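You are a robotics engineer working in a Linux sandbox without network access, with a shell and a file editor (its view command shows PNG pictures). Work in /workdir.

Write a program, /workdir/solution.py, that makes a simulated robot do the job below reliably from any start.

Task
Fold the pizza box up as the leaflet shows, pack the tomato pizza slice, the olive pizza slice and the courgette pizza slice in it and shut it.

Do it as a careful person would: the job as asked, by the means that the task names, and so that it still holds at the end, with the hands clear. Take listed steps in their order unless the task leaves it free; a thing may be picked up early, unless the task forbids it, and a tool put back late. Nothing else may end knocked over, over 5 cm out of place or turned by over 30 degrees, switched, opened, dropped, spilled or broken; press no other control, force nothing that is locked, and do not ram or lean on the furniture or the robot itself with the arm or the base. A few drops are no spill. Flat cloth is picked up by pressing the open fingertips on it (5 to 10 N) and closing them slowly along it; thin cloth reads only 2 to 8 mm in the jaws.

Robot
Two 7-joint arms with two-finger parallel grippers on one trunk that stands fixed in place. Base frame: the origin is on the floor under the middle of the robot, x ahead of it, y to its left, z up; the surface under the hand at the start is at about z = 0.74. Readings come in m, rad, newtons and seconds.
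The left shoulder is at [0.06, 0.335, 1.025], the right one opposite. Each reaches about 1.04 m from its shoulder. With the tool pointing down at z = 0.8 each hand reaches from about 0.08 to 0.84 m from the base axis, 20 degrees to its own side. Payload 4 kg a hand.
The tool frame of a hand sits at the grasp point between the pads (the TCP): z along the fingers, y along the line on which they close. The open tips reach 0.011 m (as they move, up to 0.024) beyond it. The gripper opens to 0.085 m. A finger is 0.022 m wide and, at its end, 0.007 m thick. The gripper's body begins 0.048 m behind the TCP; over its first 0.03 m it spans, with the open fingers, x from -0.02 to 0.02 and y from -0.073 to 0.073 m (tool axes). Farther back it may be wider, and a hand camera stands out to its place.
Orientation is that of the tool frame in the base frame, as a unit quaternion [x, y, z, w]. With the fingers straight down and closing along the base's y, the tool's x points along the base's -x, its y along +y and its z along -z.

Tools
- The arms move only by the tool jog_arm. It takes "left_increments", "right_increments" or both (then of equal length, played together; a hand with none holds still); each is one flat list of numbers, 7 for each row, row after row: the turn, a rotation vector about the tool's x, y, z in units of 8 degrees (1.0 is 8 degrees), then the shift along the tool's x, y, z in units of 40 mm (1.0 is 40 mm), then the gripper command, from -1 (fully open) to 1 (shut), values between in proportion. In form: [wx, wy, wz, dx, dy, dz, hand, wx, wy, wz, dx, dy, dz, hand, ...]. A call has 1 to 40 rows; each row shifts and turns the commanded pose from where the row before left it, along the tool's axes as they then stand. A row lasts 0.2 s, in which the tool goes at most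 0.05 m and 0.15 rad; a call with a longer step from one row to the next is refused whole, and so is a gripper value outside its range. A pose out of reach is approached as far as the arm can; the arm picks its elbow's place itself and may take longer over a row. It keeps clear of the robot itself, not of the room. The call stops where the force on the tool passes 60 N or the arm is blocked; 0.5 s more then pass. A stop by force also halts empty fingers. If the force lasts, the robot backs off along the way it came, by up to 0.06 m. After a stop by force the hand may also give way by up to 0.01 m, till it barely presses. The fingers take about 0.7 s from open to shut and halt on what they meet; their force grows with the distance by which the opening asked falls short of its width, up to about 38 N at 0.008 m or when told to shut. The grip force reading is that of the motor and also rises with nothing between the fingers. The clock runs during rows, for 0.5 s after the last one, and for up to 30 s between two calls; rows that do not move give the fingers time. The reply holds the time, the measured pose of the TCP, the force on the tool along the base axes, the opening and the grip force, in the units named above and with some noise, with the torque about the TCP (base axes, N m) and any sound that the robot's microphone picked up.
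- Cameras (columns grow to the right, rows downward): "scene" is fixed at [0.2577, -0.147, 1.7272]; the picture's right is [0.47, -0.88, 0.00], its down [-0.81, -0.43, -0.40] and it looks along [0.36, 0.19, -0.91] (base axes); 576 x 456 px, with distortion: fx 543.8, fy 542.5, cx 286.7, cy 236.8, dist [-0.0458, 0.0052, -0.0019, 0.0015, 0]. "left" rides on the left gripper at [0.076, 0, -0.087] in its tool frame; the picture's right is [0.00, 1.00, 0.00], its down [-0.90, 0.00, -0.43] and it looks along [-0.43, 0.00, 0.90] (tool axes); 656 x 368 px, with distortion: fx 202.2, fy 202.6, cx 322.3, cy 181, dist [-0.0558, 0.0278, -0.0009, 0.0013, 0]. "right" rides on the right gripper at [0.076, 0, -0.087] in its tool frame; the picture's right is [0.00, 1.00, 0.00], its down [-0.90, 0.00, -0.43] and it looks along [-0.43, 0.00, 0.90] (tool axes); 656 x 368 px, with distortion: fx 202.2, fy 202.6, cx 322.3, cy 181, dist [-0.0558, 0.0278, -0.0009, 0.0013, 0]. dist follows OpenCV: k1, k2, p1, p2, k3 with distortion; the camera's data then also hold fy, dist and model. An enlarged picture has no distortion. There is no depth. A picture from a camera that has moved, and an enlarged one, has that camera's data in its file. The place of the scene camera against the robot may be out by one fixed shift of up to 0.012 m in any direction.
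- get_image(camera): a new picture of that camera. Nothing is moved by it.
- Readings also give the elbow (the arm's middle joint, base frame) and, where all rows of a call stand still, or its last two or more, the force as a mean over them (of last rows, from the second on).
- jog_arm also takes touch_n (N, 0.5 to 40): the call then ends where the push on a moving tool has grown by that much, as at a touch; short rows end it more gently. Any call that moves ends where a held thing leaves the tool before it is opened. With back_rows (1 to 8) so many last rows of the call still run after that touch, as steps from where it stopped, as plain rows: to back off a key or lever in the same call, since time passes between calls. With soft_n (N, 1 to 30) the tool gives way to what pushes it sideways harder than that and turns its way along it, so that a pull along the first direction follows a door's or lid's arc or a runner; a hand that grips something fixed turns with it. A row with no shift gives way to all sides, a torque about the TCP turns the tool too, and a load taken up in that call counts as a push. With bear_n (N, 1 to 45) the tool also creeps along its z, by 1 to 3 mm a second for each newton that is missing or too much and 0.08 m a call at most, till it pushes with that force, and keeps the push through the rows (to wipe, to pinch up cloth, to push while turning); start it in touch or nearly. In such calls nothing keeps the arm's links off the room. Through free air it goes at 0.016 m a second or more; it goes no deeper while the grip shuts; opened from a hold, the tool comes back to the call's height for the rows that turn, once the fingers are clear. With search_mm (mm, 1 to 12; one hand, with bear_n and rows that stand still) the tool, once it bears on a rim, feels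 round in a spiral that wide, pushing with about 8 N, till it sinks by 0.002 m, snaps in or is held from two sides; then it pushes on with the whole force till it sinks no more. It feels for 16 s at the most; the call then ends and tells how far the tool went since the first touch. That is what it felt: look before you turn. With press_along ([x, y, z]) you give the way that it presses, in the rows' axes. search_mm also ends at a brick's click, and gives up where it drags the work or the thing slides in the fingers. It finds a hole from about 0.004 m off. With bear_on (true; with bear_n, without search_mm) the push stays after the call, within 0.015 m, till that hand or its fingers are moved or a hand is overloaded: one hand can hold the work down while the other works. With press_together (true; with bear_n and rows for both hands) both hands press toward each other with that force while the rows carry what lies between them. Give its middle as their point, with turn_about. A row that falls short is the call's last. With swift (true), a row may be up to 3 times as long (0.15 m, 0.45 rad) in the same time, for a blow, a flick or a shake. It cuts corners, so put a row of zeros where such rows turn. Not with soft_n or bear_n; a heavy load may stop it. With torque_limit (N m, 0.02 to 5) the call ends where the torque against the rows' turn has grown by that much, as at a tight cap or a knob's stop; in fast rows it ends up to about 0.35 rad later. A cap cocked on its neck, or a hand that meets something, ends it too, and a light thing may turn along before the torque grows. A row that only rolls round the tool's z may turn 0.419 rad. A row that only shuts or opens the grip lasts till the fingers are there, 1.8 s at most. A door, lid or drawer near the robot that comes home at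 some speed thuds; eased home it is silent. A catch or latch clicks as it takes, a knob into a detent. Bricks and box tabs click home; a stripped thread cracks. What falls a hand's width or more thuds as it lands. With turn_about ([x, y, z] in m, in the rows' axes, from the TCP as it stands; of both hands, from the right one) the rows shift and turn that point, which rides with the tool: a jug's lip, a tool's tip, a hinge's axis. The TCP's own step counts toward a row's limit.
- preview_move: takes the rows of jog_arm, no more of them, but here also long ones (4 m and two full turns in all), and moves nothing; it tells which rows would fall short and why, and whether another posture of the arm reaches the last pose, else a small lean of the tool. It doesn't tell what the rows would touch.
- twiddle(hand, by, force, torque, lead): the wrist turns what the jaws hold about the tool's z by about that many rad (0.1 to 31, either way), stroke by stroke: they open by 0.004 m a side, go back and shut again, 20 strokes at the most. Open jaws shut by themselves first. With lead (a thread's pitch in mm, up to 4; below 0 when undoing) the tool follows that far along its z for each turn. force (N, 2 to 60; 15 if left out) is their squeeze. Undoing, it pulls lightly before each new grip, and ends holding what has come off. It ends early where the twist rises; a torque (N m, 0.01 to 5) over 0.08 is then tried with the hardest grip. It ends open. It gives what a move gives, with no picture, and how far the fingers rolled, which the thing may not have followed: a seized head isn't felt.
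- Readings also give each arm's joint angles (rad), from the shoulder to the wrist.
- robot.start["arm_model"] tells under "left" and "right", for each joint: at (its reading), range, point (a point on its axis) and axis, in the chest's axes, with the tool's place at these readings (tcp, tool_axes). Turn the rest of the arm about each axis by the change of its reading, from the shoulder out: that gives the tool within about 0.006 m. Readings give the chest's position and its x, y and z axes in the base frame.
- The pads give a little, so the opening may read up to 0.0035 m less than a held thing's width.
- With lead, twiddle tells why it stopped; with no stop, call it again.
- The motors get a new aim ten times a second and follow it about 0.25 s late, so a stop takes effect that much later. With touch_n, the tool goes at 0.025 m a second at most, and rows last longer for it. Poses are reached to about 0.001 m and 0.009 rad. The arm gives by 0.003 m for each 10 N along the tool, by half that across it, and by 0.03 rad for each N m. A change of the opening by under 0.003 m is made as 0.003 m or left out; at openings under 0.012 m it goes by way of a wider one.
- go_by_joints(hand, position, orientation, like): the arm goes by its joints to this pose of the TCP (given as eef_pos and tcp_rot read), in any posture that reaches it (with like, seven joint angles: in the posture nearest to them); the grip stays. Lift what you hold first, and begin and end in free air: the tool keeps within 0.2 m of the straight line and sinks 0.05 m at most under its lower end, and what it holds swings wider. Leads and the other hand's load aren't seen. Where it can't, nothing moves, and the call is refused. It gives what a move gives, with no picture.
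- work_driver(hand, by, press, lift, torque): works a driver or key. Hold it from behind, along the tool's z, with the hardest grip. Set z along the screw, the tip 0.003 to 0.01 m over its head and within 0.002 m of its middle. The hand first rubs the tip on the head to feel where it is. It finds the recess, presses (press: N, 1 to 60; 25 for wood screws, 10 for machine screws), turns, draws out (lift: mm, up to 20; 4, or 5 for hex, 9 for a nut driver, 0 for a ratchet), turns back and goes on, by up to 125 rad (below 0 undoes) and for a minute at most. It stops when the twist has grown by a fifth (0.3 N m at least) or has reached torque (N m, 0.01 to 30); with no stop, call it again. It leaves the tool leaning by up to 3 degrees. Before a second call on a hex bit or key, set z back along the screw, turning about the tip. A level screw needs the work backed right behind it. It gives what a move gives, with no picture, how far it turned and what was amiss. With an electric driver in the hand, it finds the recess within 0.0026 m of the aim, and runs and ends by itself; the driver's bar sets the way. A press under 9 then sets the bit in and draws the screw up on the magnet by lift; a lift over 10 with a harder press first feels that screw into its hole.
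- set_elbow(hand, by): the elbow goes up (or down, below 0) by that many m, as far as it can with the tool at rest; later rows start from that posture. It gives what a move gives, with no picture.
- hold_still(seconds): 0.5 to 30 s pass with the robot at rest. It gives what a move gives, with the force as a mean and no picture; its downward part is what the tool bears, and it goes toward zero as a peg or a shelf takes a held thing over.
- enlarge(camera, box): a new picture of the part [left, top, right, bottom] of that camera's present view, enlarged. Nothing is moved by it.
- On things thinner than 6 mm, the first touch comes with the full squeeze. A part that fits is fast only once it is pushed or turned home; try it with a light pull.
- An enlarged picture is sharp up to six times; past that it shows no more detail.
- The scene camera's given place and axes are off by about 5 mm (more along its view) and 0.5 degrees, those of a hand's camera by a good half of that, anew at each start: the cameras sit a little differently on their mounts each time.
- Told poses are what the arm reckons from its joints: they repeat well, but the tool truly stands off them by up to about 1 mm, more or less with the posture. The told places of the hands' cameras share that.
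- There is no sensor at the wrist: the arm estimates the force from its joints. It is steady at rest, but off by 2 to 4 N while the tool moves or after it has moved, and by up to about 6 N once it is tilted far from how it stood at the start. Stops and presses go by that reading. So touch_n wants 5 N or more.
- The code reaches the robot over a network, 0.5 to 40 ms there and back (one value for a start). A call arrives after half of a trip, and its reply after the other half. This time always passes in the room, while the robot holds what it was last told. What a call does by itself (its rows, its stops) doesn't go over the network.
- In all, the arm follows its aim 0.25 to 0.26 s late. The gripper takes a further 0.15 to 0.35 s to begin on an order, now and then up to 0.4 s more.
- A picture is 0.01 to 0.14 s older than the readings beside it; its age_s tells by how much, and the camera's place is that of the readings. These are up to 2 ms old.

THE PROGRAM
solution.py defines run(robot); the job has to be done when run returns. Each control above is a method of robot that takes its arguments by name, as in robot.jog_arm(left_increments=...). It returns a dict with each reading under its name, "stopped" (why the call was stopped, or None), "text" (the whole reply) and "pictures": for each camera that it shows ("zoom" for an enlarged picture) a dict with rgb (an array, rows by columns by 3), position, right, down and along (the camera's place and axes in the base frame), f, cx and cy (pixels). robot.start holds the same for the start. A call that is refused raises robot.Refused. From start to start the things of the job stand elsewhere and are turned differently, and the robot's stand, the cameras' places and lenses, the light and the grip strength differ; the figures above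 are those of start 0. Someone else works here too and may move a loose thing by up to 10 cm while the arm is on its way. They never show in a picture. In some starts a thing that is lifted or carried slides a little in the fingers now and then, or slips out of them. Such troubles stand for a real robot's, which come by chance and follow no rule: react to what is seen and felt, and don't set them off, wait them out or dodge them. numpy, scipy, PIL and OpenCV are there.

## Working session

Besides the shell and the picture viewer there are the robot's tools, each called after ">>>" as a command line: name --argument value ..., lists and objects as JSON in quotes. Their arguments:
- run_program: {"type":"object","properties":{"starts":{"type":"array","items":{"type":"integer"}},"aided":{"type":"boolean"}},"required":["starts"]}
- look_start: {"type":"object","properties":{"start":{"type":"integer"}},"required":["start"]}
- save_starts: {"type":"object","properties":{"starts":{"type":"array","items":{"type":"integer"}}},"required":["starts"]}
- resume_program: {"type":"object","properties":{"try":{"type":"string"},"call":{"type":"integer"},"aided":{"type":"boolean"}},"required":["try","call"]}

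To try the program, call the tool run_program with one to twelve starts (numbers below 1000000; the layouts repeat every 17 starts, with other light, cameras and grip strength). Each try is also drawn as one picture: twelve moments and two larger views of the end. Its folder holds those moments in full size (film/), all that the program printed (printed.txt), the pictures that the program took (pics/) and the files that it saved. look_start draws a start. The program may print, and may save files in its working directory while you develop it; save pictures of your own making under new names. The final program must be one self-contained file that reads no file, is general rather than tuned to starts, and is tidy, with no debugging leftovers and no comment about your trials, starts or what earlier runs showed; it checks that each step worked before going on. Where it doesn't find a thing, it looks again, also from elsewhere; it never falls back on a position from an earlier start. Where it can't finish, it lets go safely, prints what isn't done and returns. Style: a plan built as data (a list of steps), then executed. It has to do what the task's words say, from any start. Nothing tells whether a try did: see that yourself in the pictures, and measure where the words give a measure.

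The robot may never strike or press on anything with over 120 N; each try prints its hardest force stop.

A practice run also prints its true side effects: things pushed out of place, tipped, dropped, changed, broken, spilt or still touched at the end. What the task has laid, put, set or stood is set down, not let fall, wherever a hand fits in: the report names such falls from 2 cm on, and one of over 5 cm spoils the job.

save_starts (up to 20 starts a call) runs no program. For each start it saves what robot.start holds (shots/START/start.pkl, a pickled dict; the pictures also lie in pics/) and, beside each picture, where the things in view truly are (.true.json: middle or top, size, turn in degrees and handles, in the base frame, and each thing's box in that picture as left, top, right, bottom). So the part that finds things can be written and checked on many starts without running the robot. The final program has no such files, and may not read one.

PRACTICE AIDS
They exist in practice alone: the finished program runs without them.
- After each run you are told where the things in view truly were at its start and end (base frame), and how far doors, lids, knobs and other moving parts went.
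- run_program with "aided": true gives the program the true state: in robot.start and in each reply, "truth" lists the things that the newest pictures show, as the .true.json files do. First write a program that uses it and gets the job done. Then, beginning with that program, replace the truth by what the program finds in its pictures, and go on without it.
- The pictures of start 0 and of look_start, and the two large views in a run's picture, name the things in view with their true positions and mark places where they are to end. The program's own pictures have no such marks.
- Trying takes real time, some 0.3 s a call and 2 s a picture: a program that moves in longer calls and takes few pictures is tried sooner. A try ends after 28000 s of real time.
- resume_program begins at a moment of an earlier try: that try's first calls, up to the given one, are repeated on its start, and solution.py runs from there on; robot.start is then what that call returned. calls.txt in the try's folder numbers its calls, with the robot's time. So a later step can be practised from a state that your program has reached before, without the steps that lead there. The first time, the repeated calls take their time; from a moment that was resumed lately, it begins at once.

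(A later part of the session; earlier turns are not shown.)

```bash
cd /workdir; sed -n 381,716p src/d_steps.py
```

```text
    rig.move('left', behind_lid(-55, 270, 24, 48), behind_lid(-55, 262, 45, 55),
             *[on_lid(-55, 0, lid, 135) for lid in (25, 30, 40, 50, 55)], on_lid(-55, 0, 55, 48), step=15)
    rig.move('left', *[on_lid(-55, wall, np.interp(wall, [0, 30], [55, 32]), 48)
                       for wall in (5, 10, 15, *arc(20, 90, 10))], step=12)
    rig.wait(7)
    rig.move('left', *[on_lid(-55, wall, lid, 48) for wall, lid in ((80, 30), (70, 25), (55, 20), (45, 15), (38, 10))],
             step=12)
    rig.move('left', rig.aimed('left').backed(130), BEHIND_LID, OVER_LID)
    stand_by(job, 'right', OVER_BOX)


SLOTS = {'tomato': 39, 'olive': -39, 'courgette': 0}
SEARCH_PLACES = [(560, -200), (700, -200), (480, -330), (640, -400), (420, -100)]
GRIP_LEANS = [(SLICE_LEAN, 0), (20, 0), (30, 0), (20, 10), (20, -10)]  # more lean gives more reach


class Grip(NamedTuple):
    """How the right hand stands round a slice: the slice's turn away from the box's y, and the hand's leans."""
    heading: float
    leans: tuple

    def at(self, point, height, gap=60):
        """The hand's pose with the slice's underside at a height."""
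        rot = turn(Z, self.heading) @ tool(270, *self.leans)
        clearance = 2.6 + np.abs(rot[2, :2]) @ (PAD_HALF_WIDTH, SLICE_WIDTH / 2)
        return tip_at((*point[:2], height + clearance), rot, SLICE_WIDTH - 5).opened(gap)

    def turned(self, heading):
        return self._replace(heading=heading)


def lie_of(job, piece):
    """A slice's centre in the box frame, and its turn away from the box's y."""
    return job.box.from_world(piece.centre), wrapped(piece.yaw - job.box.yaw - 90, 180)


def in_slot(job, piece, kind):
    (x, y, _), heading = lie_of(job, piece)
    return abs(x - 1.3 * SLOTS[kind]) < 19 and abs(y - 2) < 30 and abs(heading) < 14


def spot_slice(job, kind):
    """The slice to pack next: one that lies askew in the box, or else the loose one that is most like its kind."""
    eyes = job.eyes
    earlier = list(SLOTS)[:list(SLOTS).index(kind)]
    for piece in eyes.packed():
        if not any(in_slot(job, piece, other) for other in earlier):
            return piece
    for x, y in SEARCH_PLACES:
        if eyes.loose:
            break
        with suppress(Halt):
            job.look_from('right', job.rig.from_world(tip_at((x, y, TABLE + 190), tool(270), 60)))
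            eyes.loose = eyes.loose_in(eyes.view('right'))
    if not eyes.loose:
        raise Halt(f'the {kind} slice is not to be seen')
    return max(eyes.loose, key=lambda piece: piece.likeness[kind])


def hover_over_slice(job, kind):
    """Goes over the slice, and follows it until a look from there finds it below. Gives its centre and the grip."""
    rig, eyes, piece = job.rig, job.eyes, spot_slice(job, kind)

    def way(grip):
        return [grip.at(centre, 110), grip.at(centre, 10), grip.turned(grip.heading / 2).at(centre * 0.9, 40),
                grip.turned(0).at((SLOTS[kind], 2), 70)]

    def ease(grip):
        return min(rig.posture('right', way(grip))[0], 0.3) - abs(grip.heading) / 900 - GRIP_LEANS.index(grip.leans) / 12

    for look in range(4):
        centre, heading = lie_of(job, piece)
        grip = max((Grip(option, leans) for option in (heading, heading - np.copysign(180, heading))
                    for leans in GRIP_LEANS), key=ease)
        stand_by(job, 'right', *way(grip))
        view = eyes.view('right')
        seen = find_slices(view, job.box) if eyes.inside(piece) else eyes.loose_in(view)
        if look == 0 and not eyes.inside(piece):
            piece = max(seen, key=lambda other: other.likeness[kind], default=piece)
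        if not seen:
            break
        piece = min(seen, key=lambda other, place=piece.centre: np.linalg.norm(other.centre - place))
        now, turned = lie_of(job, piece)
        if np.linalg.norm(now - centre) < 20:
            eyes.loose = [other for other in seen if other is not piece and not eyes.inside(other)]
            return now, grip.turned(grip.heading + wrapped(turned - heading, 180))
    eyes.loose = []
    raise Halt(f'the {kind} slice is not where it was')


def outer_slices(job):
    """Where the slices beside the box's side walls lie across it."""
    places = [lie_of(job, piece)[0][0] for piece in job.eyes.packed()]
    return min(places, default=0), max(places, default=0)


def squeeze_gently(rig):
    """Closes the fingers on a slice until they press it with a few newtons. Gives their opening."""
    for gap in (35, 32):
        with suppress(Halt):
            rig.grip('right', gap)
        rig.wait(0.5)
        if rig.squeeze('right') > 2:
            break
    return gap


def carry(job, *poses, **options):
    """Moves a slice and looks whether it has come along. Gives how far it has slid in the fingers.

    The robot stops when it feels a slip; if the slice is still in the hand, it goes on.
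    """
    for pose in poses:
        try:
            job.rig.move('right', pose, **options)
        except Halt:
            if job.eyes.slip() is None:
                raise
            job.rig.move('right', pose, **options)
    slid = job.eyes.slip()
    if slid is None:
        raise Halt('the slice has slipped out of the fingers')
    return slid


def set_down(rig, pose):
    """Lowers a slice to a pose, or onto whatever it meets before."""
    with suppress(Halt):
        rig.move('right', pose, step=5, touch_n=8)


def pack_slice(job, kind):
    """Carries a slice low over the table to the box, over the front wall, and sets it down inside."""
    rig, x = job.rig, SLOTS[kind] or np.mean(outer_slices(job))
    centre, grip = hover_over_slice(job, kind)
    square, inside = grip.turned(0), (np.abs(centre[:2]) < 90).all()
    wide = 47 if inside else 60
    rig.move('right', grip.at(centre, centre[2] + 60, wide), grip.at(centre, centre[2] + 28, wide))
    rig.move('right', grip.at(centre, centre[2], wide), step=5, touch_n=10)
    rig.grip('right', 47)
    gap = squeeze_gently(rig)
    job.eyes.note_grip()
    try:
        slid = carry(job, grip.at(centre, 28 if inside else 40, gap), step=10)
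        if not inside:
            slid = carry(job, square.at((x, -165), 40, gap), step=20, swing=0.1)
            slid = carry(job, square.at((x, -155), 66, gap), square.at((x, 2 - slid), 66, gap), step=25)
        carry(job, square.at((x, 2 - slid), 28, gap), step=15, swing=0.1)
        set_down(rig, square.at((x, 2 - slid), CARD + 0.5, gap))
    except Halt:
        job.eyes.loose = []
        if job.eyes.slip() is not None:
            set_down(rig, rig.aimed('right').raised(5 - rig.aimed('right').tip[2]))
        raise
    finally:
        rig.grip('right', 44)
    rig.move('right', rig.aimed('right').backed(60), step=15)
    rig.move('right', OVER_BOX)


def make_room(job):
    """Opens the fingers between the two outer slices, which pushes them apart for the third."""
    rig, rot = job.rig, tool(270, SLICE_LEAN)
    between, middle = tip_at((np.mean(outer_slices(job)), 2, 8), rot), tip_at((0, 2, 8), rot)
    stand_by(job, 'right', OVER_BOX.opened(0), between)
    rig.move('right', between.raised(60), between.raised(22))
    rig.move('right', between, step=5, touch_n=10)
    with suppress(Halt):
        rig.move('right', *[middle.opened(gap) for gap in arc(14, 50 + 3 * job.attempt, 9)])
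        rig.wait(0.5)
    rig.grip('right', 32)
    rig.move('right', middle.opened(32).raised(60), OVER_BOX)


def shut_lid(job):
    """The left hand brings the lid down while the right one tucks its flap in behind the front wall."""
    rig, angle = job.rig, job.box.angle

    def backstop(y, z, gap=FULL_GAP):
        return edge_at((0, y, z), tool(90, 35), Y, gap)

    def on_flap(lid, flap, radius=31):
        sin_lid, cos_lid = sincos(90 + lid)
        sin, cos = sincos(90 + lid + flap)
        return edge_at((0, 81.5 + 152.9 * cos_lid + radius * cos + CARD / 2 * sin,
                        52.6 + 152.9 * sin_lid + radius * sin - CARD / 2 * cos),
                       tool(90, np.interp(flap, [45, 100], [30, 15])), Y)

    def astride(lid):
        """One finger of the open hand lies behind the back wall and the other on the lid."""
        sin, cos = sincos(lid)
        lean = np.degrees(np.arccos((2 * cos - 10.6 * sin - CARD / 2) / FULL_GAP)) - lid
        return pad_at((0, 83.5, 42), tool(180, -lean), Y, FULL_GAP)

    def finger_on_lid(rot, gap):
        sin, cos = sincos(64)
        return pad_at((0, 81.5 - 62 * sin + CARD / 2 * cos, 52.6 + 62 * cos + CARD / 2 * sin), rot, -Y, gap)

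    wall, lid = angle['back wall'], angle['lid']
    first = on_lid(0, wall, lid, 25)
    stand_by(job, 'right', backstop(-140, 120), backstop(-83, 25), on_flap(66, 60), on_flap(76, 104))
    stand_by(job, 'left', first.backed(170), first, on_lid(0, 90, 68, 55), astride(65), astride(92))
    job.confirm_place()
    rig.play({'right': [backstop(-105, 25), backstop(-83, 25)], 'left': [first.backed(60), first.backed(12)]}, step=20)
    rig.move('left', *[on_lid(0, wall + (90 - wall) * part, lid + (max(lid, 32) - lid) * part, 25)
                       for part in arc(0, 1, 0.2)],
             *[on_lid(0, 90, next_lid, 55) for next_lid in arc(min(max(lid, 35), 68), 68, 8)], step=12)
    rig.move('left', finger_on_lid(tool(270, -25), 0), finger_on_lid(astride(65).rot, 0))
    rig.move('left', *[finger_on_lid(astride(65).rot, gap) for gap in (*arc(5, FULL_GAP, 5), FULL_GAP, FULL_GAP)])
    rig.move('left', astride(65), step=5)

    rig.move('right', backstop(-150, 30), backstop(-160, 125, 0), on_flap(64, angle['flap'] - 28, 36), step=20)
    rig.move('right', on_flap(64, angle['flap'] - 8), on_flap(65, angle['flap'] + 2),
             *[on_flap(66, flap) for flap in arc(angle['flap'] + 9, 104, 10)], step=6)
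    down = arc(68, 76, 2)
    rig.play({'right': [on_flap(lid, 104) for lid in down], 'left': list(map(astride, down))}, step=12)
    rig.move('left', astride(80), step=3, swing=0.03)
    rig.move('right', on_flap(76, 102).moved((0, -35, 3)), step=5)
    rig.move('left', *map(astride, (84, 88, 91)), step=4, swing=0.03)
    rig.wait(7)
    rig.move('left', astride(91).moved((0, 8, 15)), step=4)
    rig.play({'left': [astride(91).moved((0, 60, 130))], 'right': [backstop(-170, 150, 0)]})


# ---------------------------------------------------------------- the plan

class Step(NamedTuple):
    """An action, the check that it has worked, and a looser check with which the job can still go on.

    `bends` holds the angles at which the panels that it folds should come to rest.
    """
    name: str
    action: Callable
    arguments: tuple
    bends: dict
    done: Callable
    passable: Callable = None


def folded(panel, low, high=180):
    return lambda job: low <= job.box.angle[panel] <= high


def packed(kind):
    return lambda job: any(in_slot(job, piece, kind) for piece in job.eyes.packed())


def holds(count):
    return lambda job: len(job.eyes.packed()) >= count


def table_mapped(job):
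    return job.eyes.table is not None


def well_placed(job):
    return job.eyes.table.best_place(job.box)[2] < 10


def front_locked(job):
    return job.box.locked


def lid_clear(job):
    return job.box.angle['lid'] + job.box.angle['back wall'] >= 11


def lid_shut(job):
    return job.box.angle['lid'] + job.box.angle['back wall'] >= 173


def room_made(job):
    return np.ptp(outer_slices(job)) >= 103


def always(job):
    return True


PLAN = [
    Step('find the blank', survey, (), {}, table_mapped),
    Step('slide the blank within easy reach', slide_box, (), {}, well_placed, always),
    *[Step(f'fold the {side} side up', fold_side, (side,),
           {f'{side} side': 93, f'{side} front ear': -40, f'{side} back ear': -40},
           folded(f'{side} side', 87), folded(f'{side} side', 80))
      for side in SIDES],
    *[Step(f'fold the {side} {end} ear in', fold_ear, (side, end), {f'{side} {end} ear': 88},
           folded(f'{side} {end} ear', 79), folded(f'{side} {end} ear', 65))
      for side, end in (('far', 'back'), ('near', 'back'), ('near', 'front'), ('far', 'front'))],
    *[Step(f'set the {side} side upright', true_side, (side,), {f'{side} side': 91},
           folded(f'{side} side', 88.5, 93.5), always)
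      for side in SIDES],
    Step('crease the inner wall', crease_inner_wall, (), {'inner wall': 31}, folded('inner wall', 23)),
    Step('fold the front wall up, roll the inner wall over and lock it', lock_front, (), LOCKED, front_locked),
    Step('slide the lid within easy reach', slide_box, (), {}, well_placed, always),
    *[Step(f'fold the {side} wing up', fold_wing, (side,), {f'{side} wing': 94},
           folded(f'{side} wing', 88), folded(f'{side} wing', 82))
      for side in SIDES],
    Step('fold the flap up', fold_flap, (), {'flap': 54}, folded('flap', 42)),
    Step('lift the lid off the table', lift_lid, (), {'lid': 15}, lid_clear),
    Step('fold the back wall up', raise_back, (), {'back wall': 43, 'lid': 18}, folded('back wall', 28)),
    Step('pack the tomato slice', pack_slice, ('tomato',), {}, packed('tomato'), holds(1)),
    Step('pack the olive slice', pack_slice, ('olive',), {}, packed('olive'), holds(2)),
    Step('make room for the third slice', make_room, (), {}, room_made, always),
    Step('pack the courgette slice', pack_slice, ('courgette',), {}, packed('courgette'), holds(3)),
    Step('shut the lid', shut_lid, (), {'back wall': 88, 'lid': 93, 'flap': 87}, lid_shut),
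]
TRIES = 3
HALTS = 5


def perform(job, step):
    """Acts and looks until the step's check holds. Tells whether the job can go on."""
    job.attempt = halts = 0
    while not step.done(job):
        if job.attempt == TRIES or halts == HALTS:
            return bool(step.passable and step.passable(job))
        try:
            step.action(job, *step.arguments)
            job.attempt += 1
            if not job.eyes.look(step.bends):
                raise Halt('the box is not seen well enough from here')
        except Halt as halt:
            print(f'{step.name}: {halt}')
            halts += 1
            job.recover(step.bends)
    return True


def run(robot):
    job = Job(robot)
    for index, step in enumerate(PLAN):
        if not perform(job, step):
            print('Not done:', '; '.join(left.name for left in PLAN[index:]))
            break
    job.rig.let_go()
```

```bash
cd /workdir; cat src/c3_slices.py src/c4_eyes.py; cat src/z_dev.py
```

```text
# ---------------------------------------------------------------- finding the slices

SAUCE_HALF = np.array([44.0, 20.5])
SAUCE_HEIGHT = 12
BOARD_HEIGHT = 12
# Places of the toppings, along and across a slice, from the middle of its sauce.
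DISCS = [(-31, 6), (-1, -5), (28, -3)]
CHEESE = [(-19, 0), (-14, 2), (14, 3)]
OLIVES = [(-30, 10), (-15.5, -10), (-1, 9.5), (13.5, -2.5), (28, 0)]


class Slice(NamedTuple):
    """A slice as seen: its underside below the sauce's middle, its long axis, and how like each kind it is."""
    centre: np.ndarray
    yaw: float
    likeness: dict


def level_grid(centre, yaw, half, cell):
    """Points on a level rectangle, and their offsets along and across it."""
    along, across = (int(size / cell) for size in half)
    offsets = cell * np.dstack(np.mgrid[-along:along + 1, -across:across + 1])
    return centre + offsets @ turn(Z, yaw).T[:2], offsets


def redness(colours):
    """High on tomato sauce, even where it glares, and much the same on card, wood and table."""
    red, green, blue = np.moveaxis(np.log(colours + 12), -1, 0)
    return red + blue - 2 * green


def match_sauce(view, centre, half, cell, yaws):
    """How well the sauce's red rectangle fits at each point round a centre, at which yaw, and the points."""
    points, _ = level_grid(centre, 0, (half, half), cell)
    colours, clear = view.sample(view.project(points))
    plain = np.median(redness(view.rgb[view.rgb[..., 1] > DARK][::15]))
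    sauce = np.clip((redness(colours) - plain - 0.09) / 0.18, 0, 1) * (clear & (colours[..., 0] > DARK))
    _, offsets = level_grid(0, 0, (58, 58), cell)
    scores = []
    for yaw in yaws:
        outside = (np.abs(offsets @ turn(Z, yaw)[:2, :2]) - SAUCE_HALF).max(2)
        inner = np.clip(-outside / cell, 0, 1) * np.where(outside > -6, 1, 0.1)
        outer = np.clip(outside / cell, 0, 1) * (outside < 7)
        kernel = inner / inner.sum() - outer / outer.sum()
        scores.append(cv2.filter2D(np.float32(sauce), -1, kernel, borderType=cv2.BORDER_CONSTANT))
    return np.max(scores, 0), np.asarray(yaws)[np.argmax(scores, 0)], points


def floor_under(view, box, sauce, yaw):
    """The height of what a slice lies on: the box's base, the board or the table."""
    if (np.abs(box.from_world(sauce)[:2]) < 90).all():
        return CARD
    points, offsets = level_grid(sauce - Z * SAUCE_HEIGHT, yaw, (40, 32), 2)
    colours, clear = view.sample(view.project(points))
    beside = view.cardness(colours)[(np.abs(offsets[..., 1]) > 26) & clear]
    return BOARD_HEIGHT if (beside > 0.6).sum() >= 0.4 * len(beside) else 0


def examine(view, box, sauce, yaw):
    """The slice whose sauce was roughly found at a point."""
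    position, top = view.camera()[0], TABLE + floor_under(view, box, sauce, yaw) + SAUCE_HEIGHT
    sauce = position + (sauce - position) * (position[2] - top) / (position[2] - sauce[2])
    scores, yaws, points = match_sauce(view, sauce, 66, 1, yaw + arc(-7.5, 7.5, 1.5))
    best = np.unravel_index(scores.argmax(), scores.shape)
    sauce, yaw = points[best], yaws[best]

    def round_about(places, radius, way):
        """The logarithm of the mean colour on circles round some places on the slice."""
        offsets = np.array(places)[:, None] + radius * np.array(sincos(np.arange(0, 360, 30))).T
        return np.log(view.sample(view.project(sauce + offsets @ turn(Z, way).T[:2]))[0].mean((0, 1)))

    ways = (yaw, yaw + 180)
    olive = max(round_about(OLIVES, 8, way)[0] - round_about(OLIVES, 3.5, way)[0] for way in ways)
    orange = min((round_about(DISCS, 4, way) - round_about(CHEESE, 2, way)) @ (1, -1, 0) for way in ways)
    return Slice(sauce - Z * SAUCE_HEIGHT, yaw, {'tomato': orange - olive, 'olive': olive, 'courgette': -orange - olive})


def find_slices(view, box):
    position, axes = view.camera()
    centre = np.r_[(position + axes[:, 2] * 60)[:2], TABLE + 20]
    scores, yaws, points = match_sauce(view, centre, 380, 2.5, range(0, 180, 6))
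    slices = []
    while scores.max() > 0.35 and len(slices) < 3:
        best = np.unravel_index(scores.argmax(), scores.shape)
        piece = examine(view, box, points[best], yaws[best])
        if all(np.linalg.norm(piece.centre - other.centre) > 25 for other in slices):
            slices.append(piece)
        scores[(np.abs((points - points[best]) @ turn(Z, yaws[best]))[..., :2] < (80, 41)).all(2)] = 0
    return slices


def toppings(view, hand, drop, half):
    """The pattern on a level strip that runs along the top of a slice in the hand, or so far below it."""
    yaw = np.degrees(np.arctan2(hand.rot[1, 1], hand.rot[0, 1])) + 90
    points, _ = level_grid(hand.tip + Z * (8 - drop), yaw, half, 1)
    shade = np.log(view.sample(view.project(points))[0][..., 1])
    return cv2.GaussianBlur(shade, (0, 0), 1) - cv2.GaussianBlur(shade, (0, 0), 6)
# ---------------------------------------------------------------- keeping track

class Eyes:
    """Keeps what is known of the box, the table and the slices in step with what the cameras show."""

    def __init__(self, robot, rig, box):
        self.robot, self.rig, self.box = robot, rig, box
        self.mounts = {hand: np.zeros(6) for hand in HANDS}
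        self.table = None
        self.latest = []
        self.loose = []
        self.gripped = None

    def picture(self, camera):
        return self.robot.get_image(camera=camera)['pictures'][camera]

    def view(self, hand):
        other = self.rig.sensed('left' if hand == 'right' else 'right')
        return View(self.picture(hand), self.mounts[hand]).hide_hands(self.rig.sensed(hand).gap, other)

    def views(self):
        return [self.view(hand) for hand in HANDS]

    def adopt(self, box):
        self.box.origin, self.box.yaw = box.origin, box.yaw
        self.box.angle.update(box.angle | LOCKED if box.locked else box.angle)

    def find_blank(self):
        """Finds the blank roughly, anywhere on the table. Gives the hands' views."""
        views = self.views()
        score, box = search_box(self.box, [*views, View(self.picture('scene'), np.zeros(6))], range(-60, 61, 3))
        if score < 0.2:
            raise Halt('the blank is not in view')
        self.adopt(box)
        return views

    def calibrate(self, far_views, views):
        """Fits the blank and the cameras' mounts to close views, and maps the table."""
        _, box = search_box(self.box, views, range(-30, 31, 3))
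        box = refine(box, views, {}, (25, 18, 9, 4, 3, 2.5), list(self.mounts.values()))
        if min(share_seen(box, [view]) for view in views) < 0.6:
            for mount in self.mounts.values():
                mount[:] = 0
            raise Halt('the views of the blank do not agree')
        self.adopt(box)
        self.table = Table(box, views + far_views)
        self.loose = max((self.loose_in(view) for view in views + far_views), key=len)

    def look(self, bends=None):
        """Finds the box anew, and tells whether that has worked.

        `bends` names the panels that have been worked on, with the angles at which they should now rest.
        """
        bends, views = bends or {}, self.views()
        spreads = {PANELS[name].parent: 4 for name in bends if 'ear' in name} | dict.fromkeys(bends, 8)
        seeds = [self.box.varied(angles=bends), self.box] if bends else [self.box]

        def best_of(*boxes):
            return max(boxes, key=lambda option: merit(option, views))

        def fitted(starts):
            return best_of(*[refine(start, views, free) for start in starts for free in [spreads, {}][not bends:]])

        box = fitted(seeds)
        if share_seen(box, views) < 0.62:
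            box = best_of(box, fitted([search_about(seed, views) for seed in seeds]))
        if any(share_seen(box, views, name) < 0.6 for name in bends):
            box = best_of(box, refine(scan_angles(box, views, list(bends)), views, spreads, (4, 3, 2.5)))
        if share_seen(box, views) < 0.45 or support(box, views)[1].sum() < 80:
            return False
        self.adopt(box)
        self.latest = views
        return True

    def inside(self, piece):
        return (np.abs(self.box.from_world(piece.centre)[:2]) < 90).all()

    def loose_in(self, view):
        """The slices that a view shows outside the box; those in it may seem to lie just beyond its walls."""
        return [piece for piece in find_slices(view, self.box)
                if (np.abs(self.box.from_world(piece.centre)[:2]) > 105).any()]

    def packed(self):
        """The slices in the box, at the right hand's latest look at it."""
        return [piece for piece in find_slices(self.latest[1], self.box) if self.inside(piece)]

    def note_grip(self):
        """Remembers how the slice between the right fingers looks."""
        self.gripped = toppings(self.view('right'), self.rig.sensed('right'), 0, (40, 14))

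    def slip(self):
        """How far the slice has slid along the fingers since it was gripped; None if it has left them."""
        view, hand, fits = self.view('right'), self.rig.sensed('right'), []
        for drop in (0, 6, 18, 26, 40, 60):
            strip = toppings(view, hand, drop, (62, 20))
            _, score, _, (_, row) = cv2.minMaxLoc(cv2.matchTemplate(strip, self.gripped, cv2.TM_CCOEFF_NORMED))
            fits.append((score, drop, row - (len(strip) - len(self.gripped)) / 2))
        score, drop, slid = max(fits)
        return slid if score > 0.5 and drop < 10 else None


# ================================================================ dev hooks
import pickle as _pk, sys as _sys, time as _time, base64 as _b64, traceback as _tb
_log = open('log.txt', 'a')
_print = print
def log(*a): _print(*a, file=_log, flush=True)
def print(*a): log('!!', *a); _print(*a)
def _f(v): return ','.join(f'{x:.0f}' for x in v)
TRUE_NAMES = {n: 'pizza box ' + n.replace('near', 'left').replace('far', 'right').replace('wing', 'lid wing').replace('flap', 'lid flap') for n in PANELS}
def _short(n): return ''.join(w[0] for w in n.split()) if n not in ('flap', 'far wing') else n[:2] + n[-1]


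class Proxy:
    def __init__(s, robot):
        s.r, s.Refused, s.start, s.n, s.T, s.now = robot, robot.Refused, dict(robot.start), 0, {}, {}
        s.shown, s.pics, s.last = {}, 0, robot.start
        s.note(robot.start)
    def note(s, r):
        if r.get('truth') is not None:
            s.now = {t['name']: t for t in r['truth']}; s.T.update(s.now)
    def __getattr__(s, name):
        def f(**k):
            s.n += 1
            r = getattr(s.r, name)(**k); s.note(r)
            if 'left_eef_pos' in r: s.last = r
            return r
        return f
    def truth(s):
        b = Box(); t = s.T.get('pizza box')
        if not t: return None
        b.origin[:2] = np.array(t['centre'][:2]) * 1000; b.yaw = t['yaw']
        pv = {'left side': (-91.5, 0), 'right side': (91.5, 0), 'front wall': (0, -81.5), 'back wall': (0, 81.5)}
        A, Q = [(0, 0)], [b.origin[:2].copy()]
        for k, v in pv.items():
            if 'pizza box ' + k in s.now: A.append(v); Q.append(np.array(s.now['pizza box ' + k]['pivot'][:2]) * 1000)
        if len(A) > 3:
            A = np.array(A) @ [1, 1j]; Q = np.array(Q) @ [1, 1j]; z = np.vdot(A - A.mean(), Q - Q.mean()); z /= abs(z); c = Q.mean() - z * A.mean()
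            b.origin[:2] = c.real, c.imag; b.yaw = float(np.degrees(np.angle(z)))
        for n in PANELS:
            if TRUE_NAMES[n] in s.T: b.angle[n] = s.T[TRUE_NAMES[n]]['now']
        return b
    def changes(s):
        b = s.truth()
        if b is None: return ''
        d = {_short(n): round(a) for n, a in b.angle.items()}; d['@'] = f'{_f(b.origin[:2])},{b.yaw:.0f}'
        if s.T['pizza box']['tilt']: d['@'] += f"t{s.T['pizza box']['tilt']}"
        for k in ('tomato', 'olive', 'courgette'):
            t = s.T.get(k + ' pizza slice')
            if t: d[k[:3]] = f"{_f(np.array(t['centre']) * 1000)},{t['yaw']:.0f},{t['tilt']}"
        o = ' '.join(f'{k}={v}' for k, v in d.items() if s.shown.get(k, 0) != v); s.shown.update(d); return o


_call = Rig.call
def _logged(self, control, **k):
    fr, where = _sys._getframe(1), []
    while fr and fr.f_code.co_name != '_perform':
        if 'self' not in fr.f_locals and fr.f_code.co_name not in ('perform', 'stand_by', 'roll'): where.append(f'{fr.f_code.co_name[:9]}:{fr.f_lineno}')
        fr = fr.f_back
    aim = dict(self.aim)
    try:
        _call(self, control, **k)
    finally:
        r = self.reading; o = f"{self.robot.n} {r['clock']:.0f}s {where[0] if where else ''}{'' if control == 'jog_arm' else ' ' + control[:4]}"
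        for h in HANDS:
            F = self.box.axes.T @ r[f'{h}_ft_force']; e = self.box.axes.T @ (self.sensed(h).tcp - aim[h].tcp)
            if f'{h}_increments' in k or k.get('hand') == h or (control == 'hold_still' and h == 'right' and r['right_opening'] > .02):
                o += f' {h[0].upper()}'
                if control == 'jog_arm' and (np.linalg.norm(e) > 1.5 or np.linalg.norm(F) > 4): o += f' e{_f(e)} F{_f(F)}'
                q = np.array(r[f'{h}_joint angles']); m = np.minimum(q - self.arms[h].low, self.arms[h].high - q)
                if m.min() < .12: o += f' q{m.argmin() + 1}!{m.min():.2f}'
                if r[f'{h}_finger_force'] > .5 and r[f'{h}_opening'] > .002: o += f" o{r[f'{h}_opening'] * 1000:.1f}/{r[f'{h}_finger_force']}"
        if r.get('heard'): o += f" HEARD {r['heard']}"
        log(o, '|', self.robot.changes())
        _pk.dump((self.robot.n, where, {a: b for a, b in r.items() if a not in ('pictures', 'text', 'truth', 'arm_model')}, {h: tuple(p) for h, p in aim.items()}, self.robot.now), open('data.pkl', 'ab'))
Rig.call = _logged
_move = Rig.move
def _split(self, hand, *poses, **options):
    if _sys._getframe(1).f_code.co_name in SPLIT:
        for i in range(0, len(poses), SPLIT[_sys._getframe(1).f_code.co_name]): _move(self, hand, *poses[i:i + SPLIT[_sys._getframe(1).f_code.co_name]], **options)
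    else: _move(self, hand, *poses, **options)
Rig.move = _split


def _diff(b, t, lim=2.0):
    if t is None: return ''
    o = t.from_world(b.origin)
    return f'ERR {o[0]:+.1f},{o[1]:+.1f},{b.yaw - t.yaw:+.1f} ' + ' '.join(f'{_short(n)}{b.angle[n] - t.angle[n]:+.0f}' for n in PANELS if abs(b.angle[n] - t.angle[n]) > lim)


_view, _look, _calibrate, _find_blank, _find_slices = Eyes.view, Eyes.look, Eyes.calibrate, Eyes.find_blank, find_slices
_PICS, _EYES = {}, []
def _save(s, tag, before, **more):
    robot = s.robot; t = robot.truth()
    _pk.dump(dict(tag=tag, n=robot.n, pictures=dict(_PICS), reading={k: v for k, v in s.rig.reading.items() if k not in ('pictures', 'text', 'truth', 'arm_model')},
                  truth=t and vars(t), belief=vars(before), after=vars(s.box), mounts=s.mounts, things=dict(robot.T), now=list(robot.now), **more), open(f'v{robot.n:03d}_{tag}.pkl', 'wb'))
    _PICS.clear()
def _view2(s, hand):
    v = _view(s, hand); _PICS[hand] = v.picture; _EYES[:] = [s]
    by = _sys._getframe(1).f_code.co_name
    if by in ('hover_over_slice', 'spot_slice'): _save(s, 'slice', s.box)
    if by == 'note_grip': _save(s, 'grip', s.box)
    if by == 'slip':
        _save(s, 'held', s.box); h = s.rig.sensed('right')
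        R = [cv2.minMaxLoc(cv2.matchTemplate(toppings(v, h, d, (62, 20)), s.gripped, cv2.TM_CCOEFF_NORMED)) for d in (0, 6, 18, 26, 40, 60)]
        log('  HELD', *[f'{r[1]:.2f}' for r in R], R[0][3][1] - 22, R[0][3][0] - 6)
    return v
_views = Eyes.views
def _views2(s):
    v = _views(s)
    by = _sys._getframe(1).f_code.co_name
    if by in ('survey', 'find_blank'): _save(s, by, s.box)
    return v
def _look2(s, bends=None):
    before, t0 = s.box.varied(), _time.process_time()
    ok = _look(s, bends); t0 = _time.process_time() - t0
    e, n = support(s.box, s.latest) if ok else (np.ones(len(PANELS)), np.zeros(len(PANELS)))
    moved = before.from_world(s.box.origin)
    log(f'{s.robot.n} LOOK', '' if ok else 'LOST', f'{t0:.1f}s {e.sum():.0f}:{n.sum() / e.sum():.2f} moved {moved[0]:.1f},{moved[1]:.1f},{s.box.yaw - before.yaw:.1f}',
        *[f'{_short(k)}={s.box.angle[k]:.1f}({e[i]:.0f}:{n[i] / max(e[i], 1):.2f})' for i, k in enumerate(PANELS) if k in (bends or {})], _diff(s.box, s.robot.truth()))
    _save(s, 'look', before, bends=bends, ok=ok)
    return ok
def _calibrate2(s, far, views):
    _calibrate(s, far, views)
    log('CALIB', _f(s.box.origin), f'{s.box.yaw:.1f}', _diff(s.box, s.robot.truth()), 'edge', s.table.edge, 'best', s.table.best_place(s.box), 'loose', len(s.loose), {h: m.round(1).tolist() for h, m in s.mounts.items()})
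def _find_blank2(s):
    v = _find_blank(s); log('BLANK', _f(s.box.origin), s.box.yaw, _diff(s.box, s.robot.truth())); return v
def find_slices(view, box):
    found = _find_slices(view, box); o = []
    for p in found:
        c = box.from_world(p.centre); o.append(f"{max(p.likeness, key=p.likeness.get)[:3]}@{_f(c)},{wrapped(p.yaw - box.yaw - 90, 180):.0f}")
        T = [t for k, t in _EYES[0].robot.T.items() if k.endswith('slice')] if _EYES else []
        if T:
            t = min(T, key=lambda t: np.linalg.norm(np.array(t['centre']) * 1000 - p.centre)); d = (p.centre + 10 * Z - np.array(t['centre']) * 1000) @ turn(Z, t['yaw'])
            o[-1] += f"[{t['name'][:3]} {_f(d)},{wrapped(p.yaw - t['yaw'], 180):.0f}]"
    line = 'SLICES ' + ' '.join(o)
    if line != globals().get('_LASTS'): log(line)
    globals()['_LASTS'] = line
    return found
Eyes.view, Eyes.views, Eyes.look, Eyes.calibrate, Eyes.find_blank = _view2, _views2, _look2, _calibrate2, _find_blank2


def _state(job):
    h, e = job.rig.hold, job.eyes
    return dict(n=job.rig.robot.n, box=vars(job.box), aim={k: tuple(p) for k, p in job.rig.aim.items()}, hold=h and (h.hand, h.spot, tuple(h.aim), h.give),
                mounts=e.mounts, loose=[tuple(p) for p in e.loose], table=e.table and vars(e.table), T=job.rig.robot.T,
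                start={k: job.rig.robot.start[k] for k in ('arm_model', 'chest axes', 'chest position')})


_perform, _run = perform, run
def perform(job, step):
    index = next(i for i, s in enumerate(PLAN) if s is step)
    if RESUME and index < RESUME['index']: return True
    if index > LAST: return False
    if RESUME and index == RESUME['index']:
        R = RESUME; vars(job.box).update(R['box']); job.rig.aim = {k: Pose(*p) for k, p in R['aim'].items()}
        job.rig.hold = R['hold'] and Hold(R['hold'][0], R['hold'][1], Pose(*R['hold'][2]), R['hold'][3])
        job.eyes.mounts, job.eyes.loose = R['mounts'], [Slice(*p) for p in R['loose']]; job.eyes.table = Table.__new__(Table); vars(job.eyes.table).update(R['table'])
        job.eyes.look()
    _pk.dump(dict(_state(job), index=index), open(f'state{index:02d}.pkl', 'wb'))
    globals()['TRIES'] = globals()['HALTS'] = ONCE or TRIES
    log(f'== {index} {step.name} (call {job.rig.robot.n})')
    ok = _perform(job, step)
    _pk.dump(dict(_state(job), index=index + ok), open(f'state{index + 1 if ok else 99:02d}.pkl', 'wb'))
    return ok


def run(robot):
    proxy = Proxy(robot)
    if RESUME:
        proxy.start.update(RESUME['start']); proxy.n = RESUME['n']; proxy.T = {**RESUME['T'], **proxy.now}
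    try:
        _run(proxy)
    except Exception:
        log(_tb.format_exc()); raise
    log('cpu', round(_time.process_time()))
```

```bash
cd /workdir; cat dev/g2.py; ls runs | tail -8; ls runs/* -d | tail -3; cat dev/sum.sh; cat dev/build.py
```

```text
def run(robot):
    proxy = Proxy(robot); job = Job(proxy); rig = job.rig; rig.call = lambda c, **k: _call(rig, c, **k)
    rng = np.random.default_rng(int(robot.start['right_eef_pos'][0] * 1e4))
    T = dict(proxy.T); job.box.origin = np.array([550., 100, TABLE])
    def do(f, *a, **k):
        t = rig.reading['clock']; st = ''
        try: f(*a, **k)
        except Halt: st = '!'
        r = rig.reading; return f"{r['right_opening']*1000:.1f}/{r['right_finger_force']}{st}" + (f"({r['clock']-t:.1f})" if r['clock'] - t > 1.85 else '')
    P = [(60, 38), (47, 38), (47, 39), (42, 38.5), (47, 37), (60, 39)]
    first = int(rng.integers(len(P)))
    for i, kind in enumerate(SLOTS):
        t = T[kind + ' pizza slice']; c = job.box.from_world(np.array(t['centre']) * 1000 - 10 * Z); h = wrapped(t['yaw'] - 90, 180)
        grip = Grip(h, (10, 0)); rig.approach('right', grip.at(c, 110), grip.at(c, 10)); rig.move('right', grip.at(c, c[2] + 28), grip.at(c, c[2]))
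        wide, ask = P[(first + i) % len(P)]; log(kind, wide, ask); ok = []
        for k in range(15):
            _time.sleep(rng.uniform(0, .1))
            p = grip.at(c + np.r_[rng.uniform(-1, 1, 2), 0], c[2] + rng.uniform(-.7, .7), wide)
            s0 = do(rig.move, 'right', p)
            s = [do(rig.grip, 'right', ask), do(rig.wait, 1.0), do(rig.move, 'right', p.opened(ask).raised(9), p.opened(ask).raised(9).moved((12, 0, 0)), p.opened(ask).raised(9), p.opened(ask))]
            f = rig.squeeze('right'); s.append(do(rig.grip, 'right', max(wide, 44)))
            line = ' '.join([s0] + s)
            if '!' in line or '(' in line or max(float(x.split('/')[1].strip('!').split('(')[0]) for x in s[:1]) > 5 or f < .8: log('   ', k, line)
            else: ok.append((rig.reading and float(s[2].split('/')[0]), f))
        if ok: log('    plain', len(ok), np.min(ok, 0), np.max(ok, 0), 'last', ok[-1])
        rig.move('right', grip.at(c, 110))
060_start7
060_start8
061_start13
061_start14
061_start15
061_start4
061_start7
061_start8
runs/061_start4
runs/061_start7
runs/061_start8
# sum.sh RUNGLOB : short summary
cd /workdir; for d in runs/$1*; do echo "#### $d"; python3 - $d <<'P'
import sys,re
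L=open(sys.argv[1]+'/log.txt').read().split('\n'); o=''; lo=9; err=[0,0,0]
for l in L:
    if l.startswith('=='): o+=' ['+l.split()[1]+']'
    elif l.startswith('!!') or 'Error' in l: o+='\n'+l[:170]+'\n'
    elif l.startswith('CALIB'): o+=l[:l.index('{')][:140]+'\n'
    elif ' LOOK' in l:
        if 'LOST' in l: o+=' LOST'
        else:
            lo=min(lo,float(re.search(r'\d+:(\S+) moved',l)[1])); m=[float(x) for x in re.search(r'moved (\S+)',l)[1].split(',')]
            if max(map(abs,m))>8: o+=' mv%.0f,%.0f,%.0f'%tuple(m)
            e=re.search(r'ERR (\S+)',l)
            if e: err=[max(a,abs(float(b))) for a,b in zip(err,e[1].split(','))]
            o+=''.join(' %s=%.0f'%(a,float(b)) for a,b in re.findall(r'(\w+)=([-\d.]+)\(',l) if not(a.endswith('e') and float(b)<0)) or '.'
    elif 'HEARD' in l: o+=' '+re.search(r'HEARD ([^|]*)',l)[1].strip()
    elif 'HELD' in l: w=l.split(); o+=' H'+w[1][1:]+('' if abs(int(w[-2]))<3 else '/'+w[-2])
print(o,'\nmin share',lo,'max err',err)
P
done
"""build.py aided|watch|final [last=N] [from=RUN:STEP] [zoom=0]"""
import sys,glob,pickle,base64,zlib,os
os.chdir('/workdir')
mode=sys.argv[1]; o=dict(a.split('=') for a in sys.argv[2:])
parts=[open(f).read().rstrip('\n') for f in sorted(glob.glob('src/[a-d]*.py'))]
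s='\n\n\n'.join(parts)+'\n'
if mode!='final':
    s+=f"\nMODE={mode!r}; LAST={o.get('last',99)}; ZOOM={o.get('zoom',1)}; ONCE={o.get('once',0)}; SPLIT={ {k[:-1]:int(k[-1]) for k in o.get('split','').split(',') if k} }; RESUME=None\n"
    if 'from' in o:
        r,i=o['from'].split(':'); d=glob.glob(f'runs/{r}*')[0]; b=open(f'{d}/state{int(i):02d}.pkl','rb').read()
        s+=f"import pickle,zlib,base64\nRESUME=pickle.loads(zlib.decompress(base64.b64decode({base64.b64encode(zlib.compress(b))!r})))\n"
        print('resume',os.path.basename(d),'call',pickle.loads(b)['n'])
    s+=open('src/z_dev.py').read()
open('solution.py','w').write(s); compile(s,'solution.py','exec')
```

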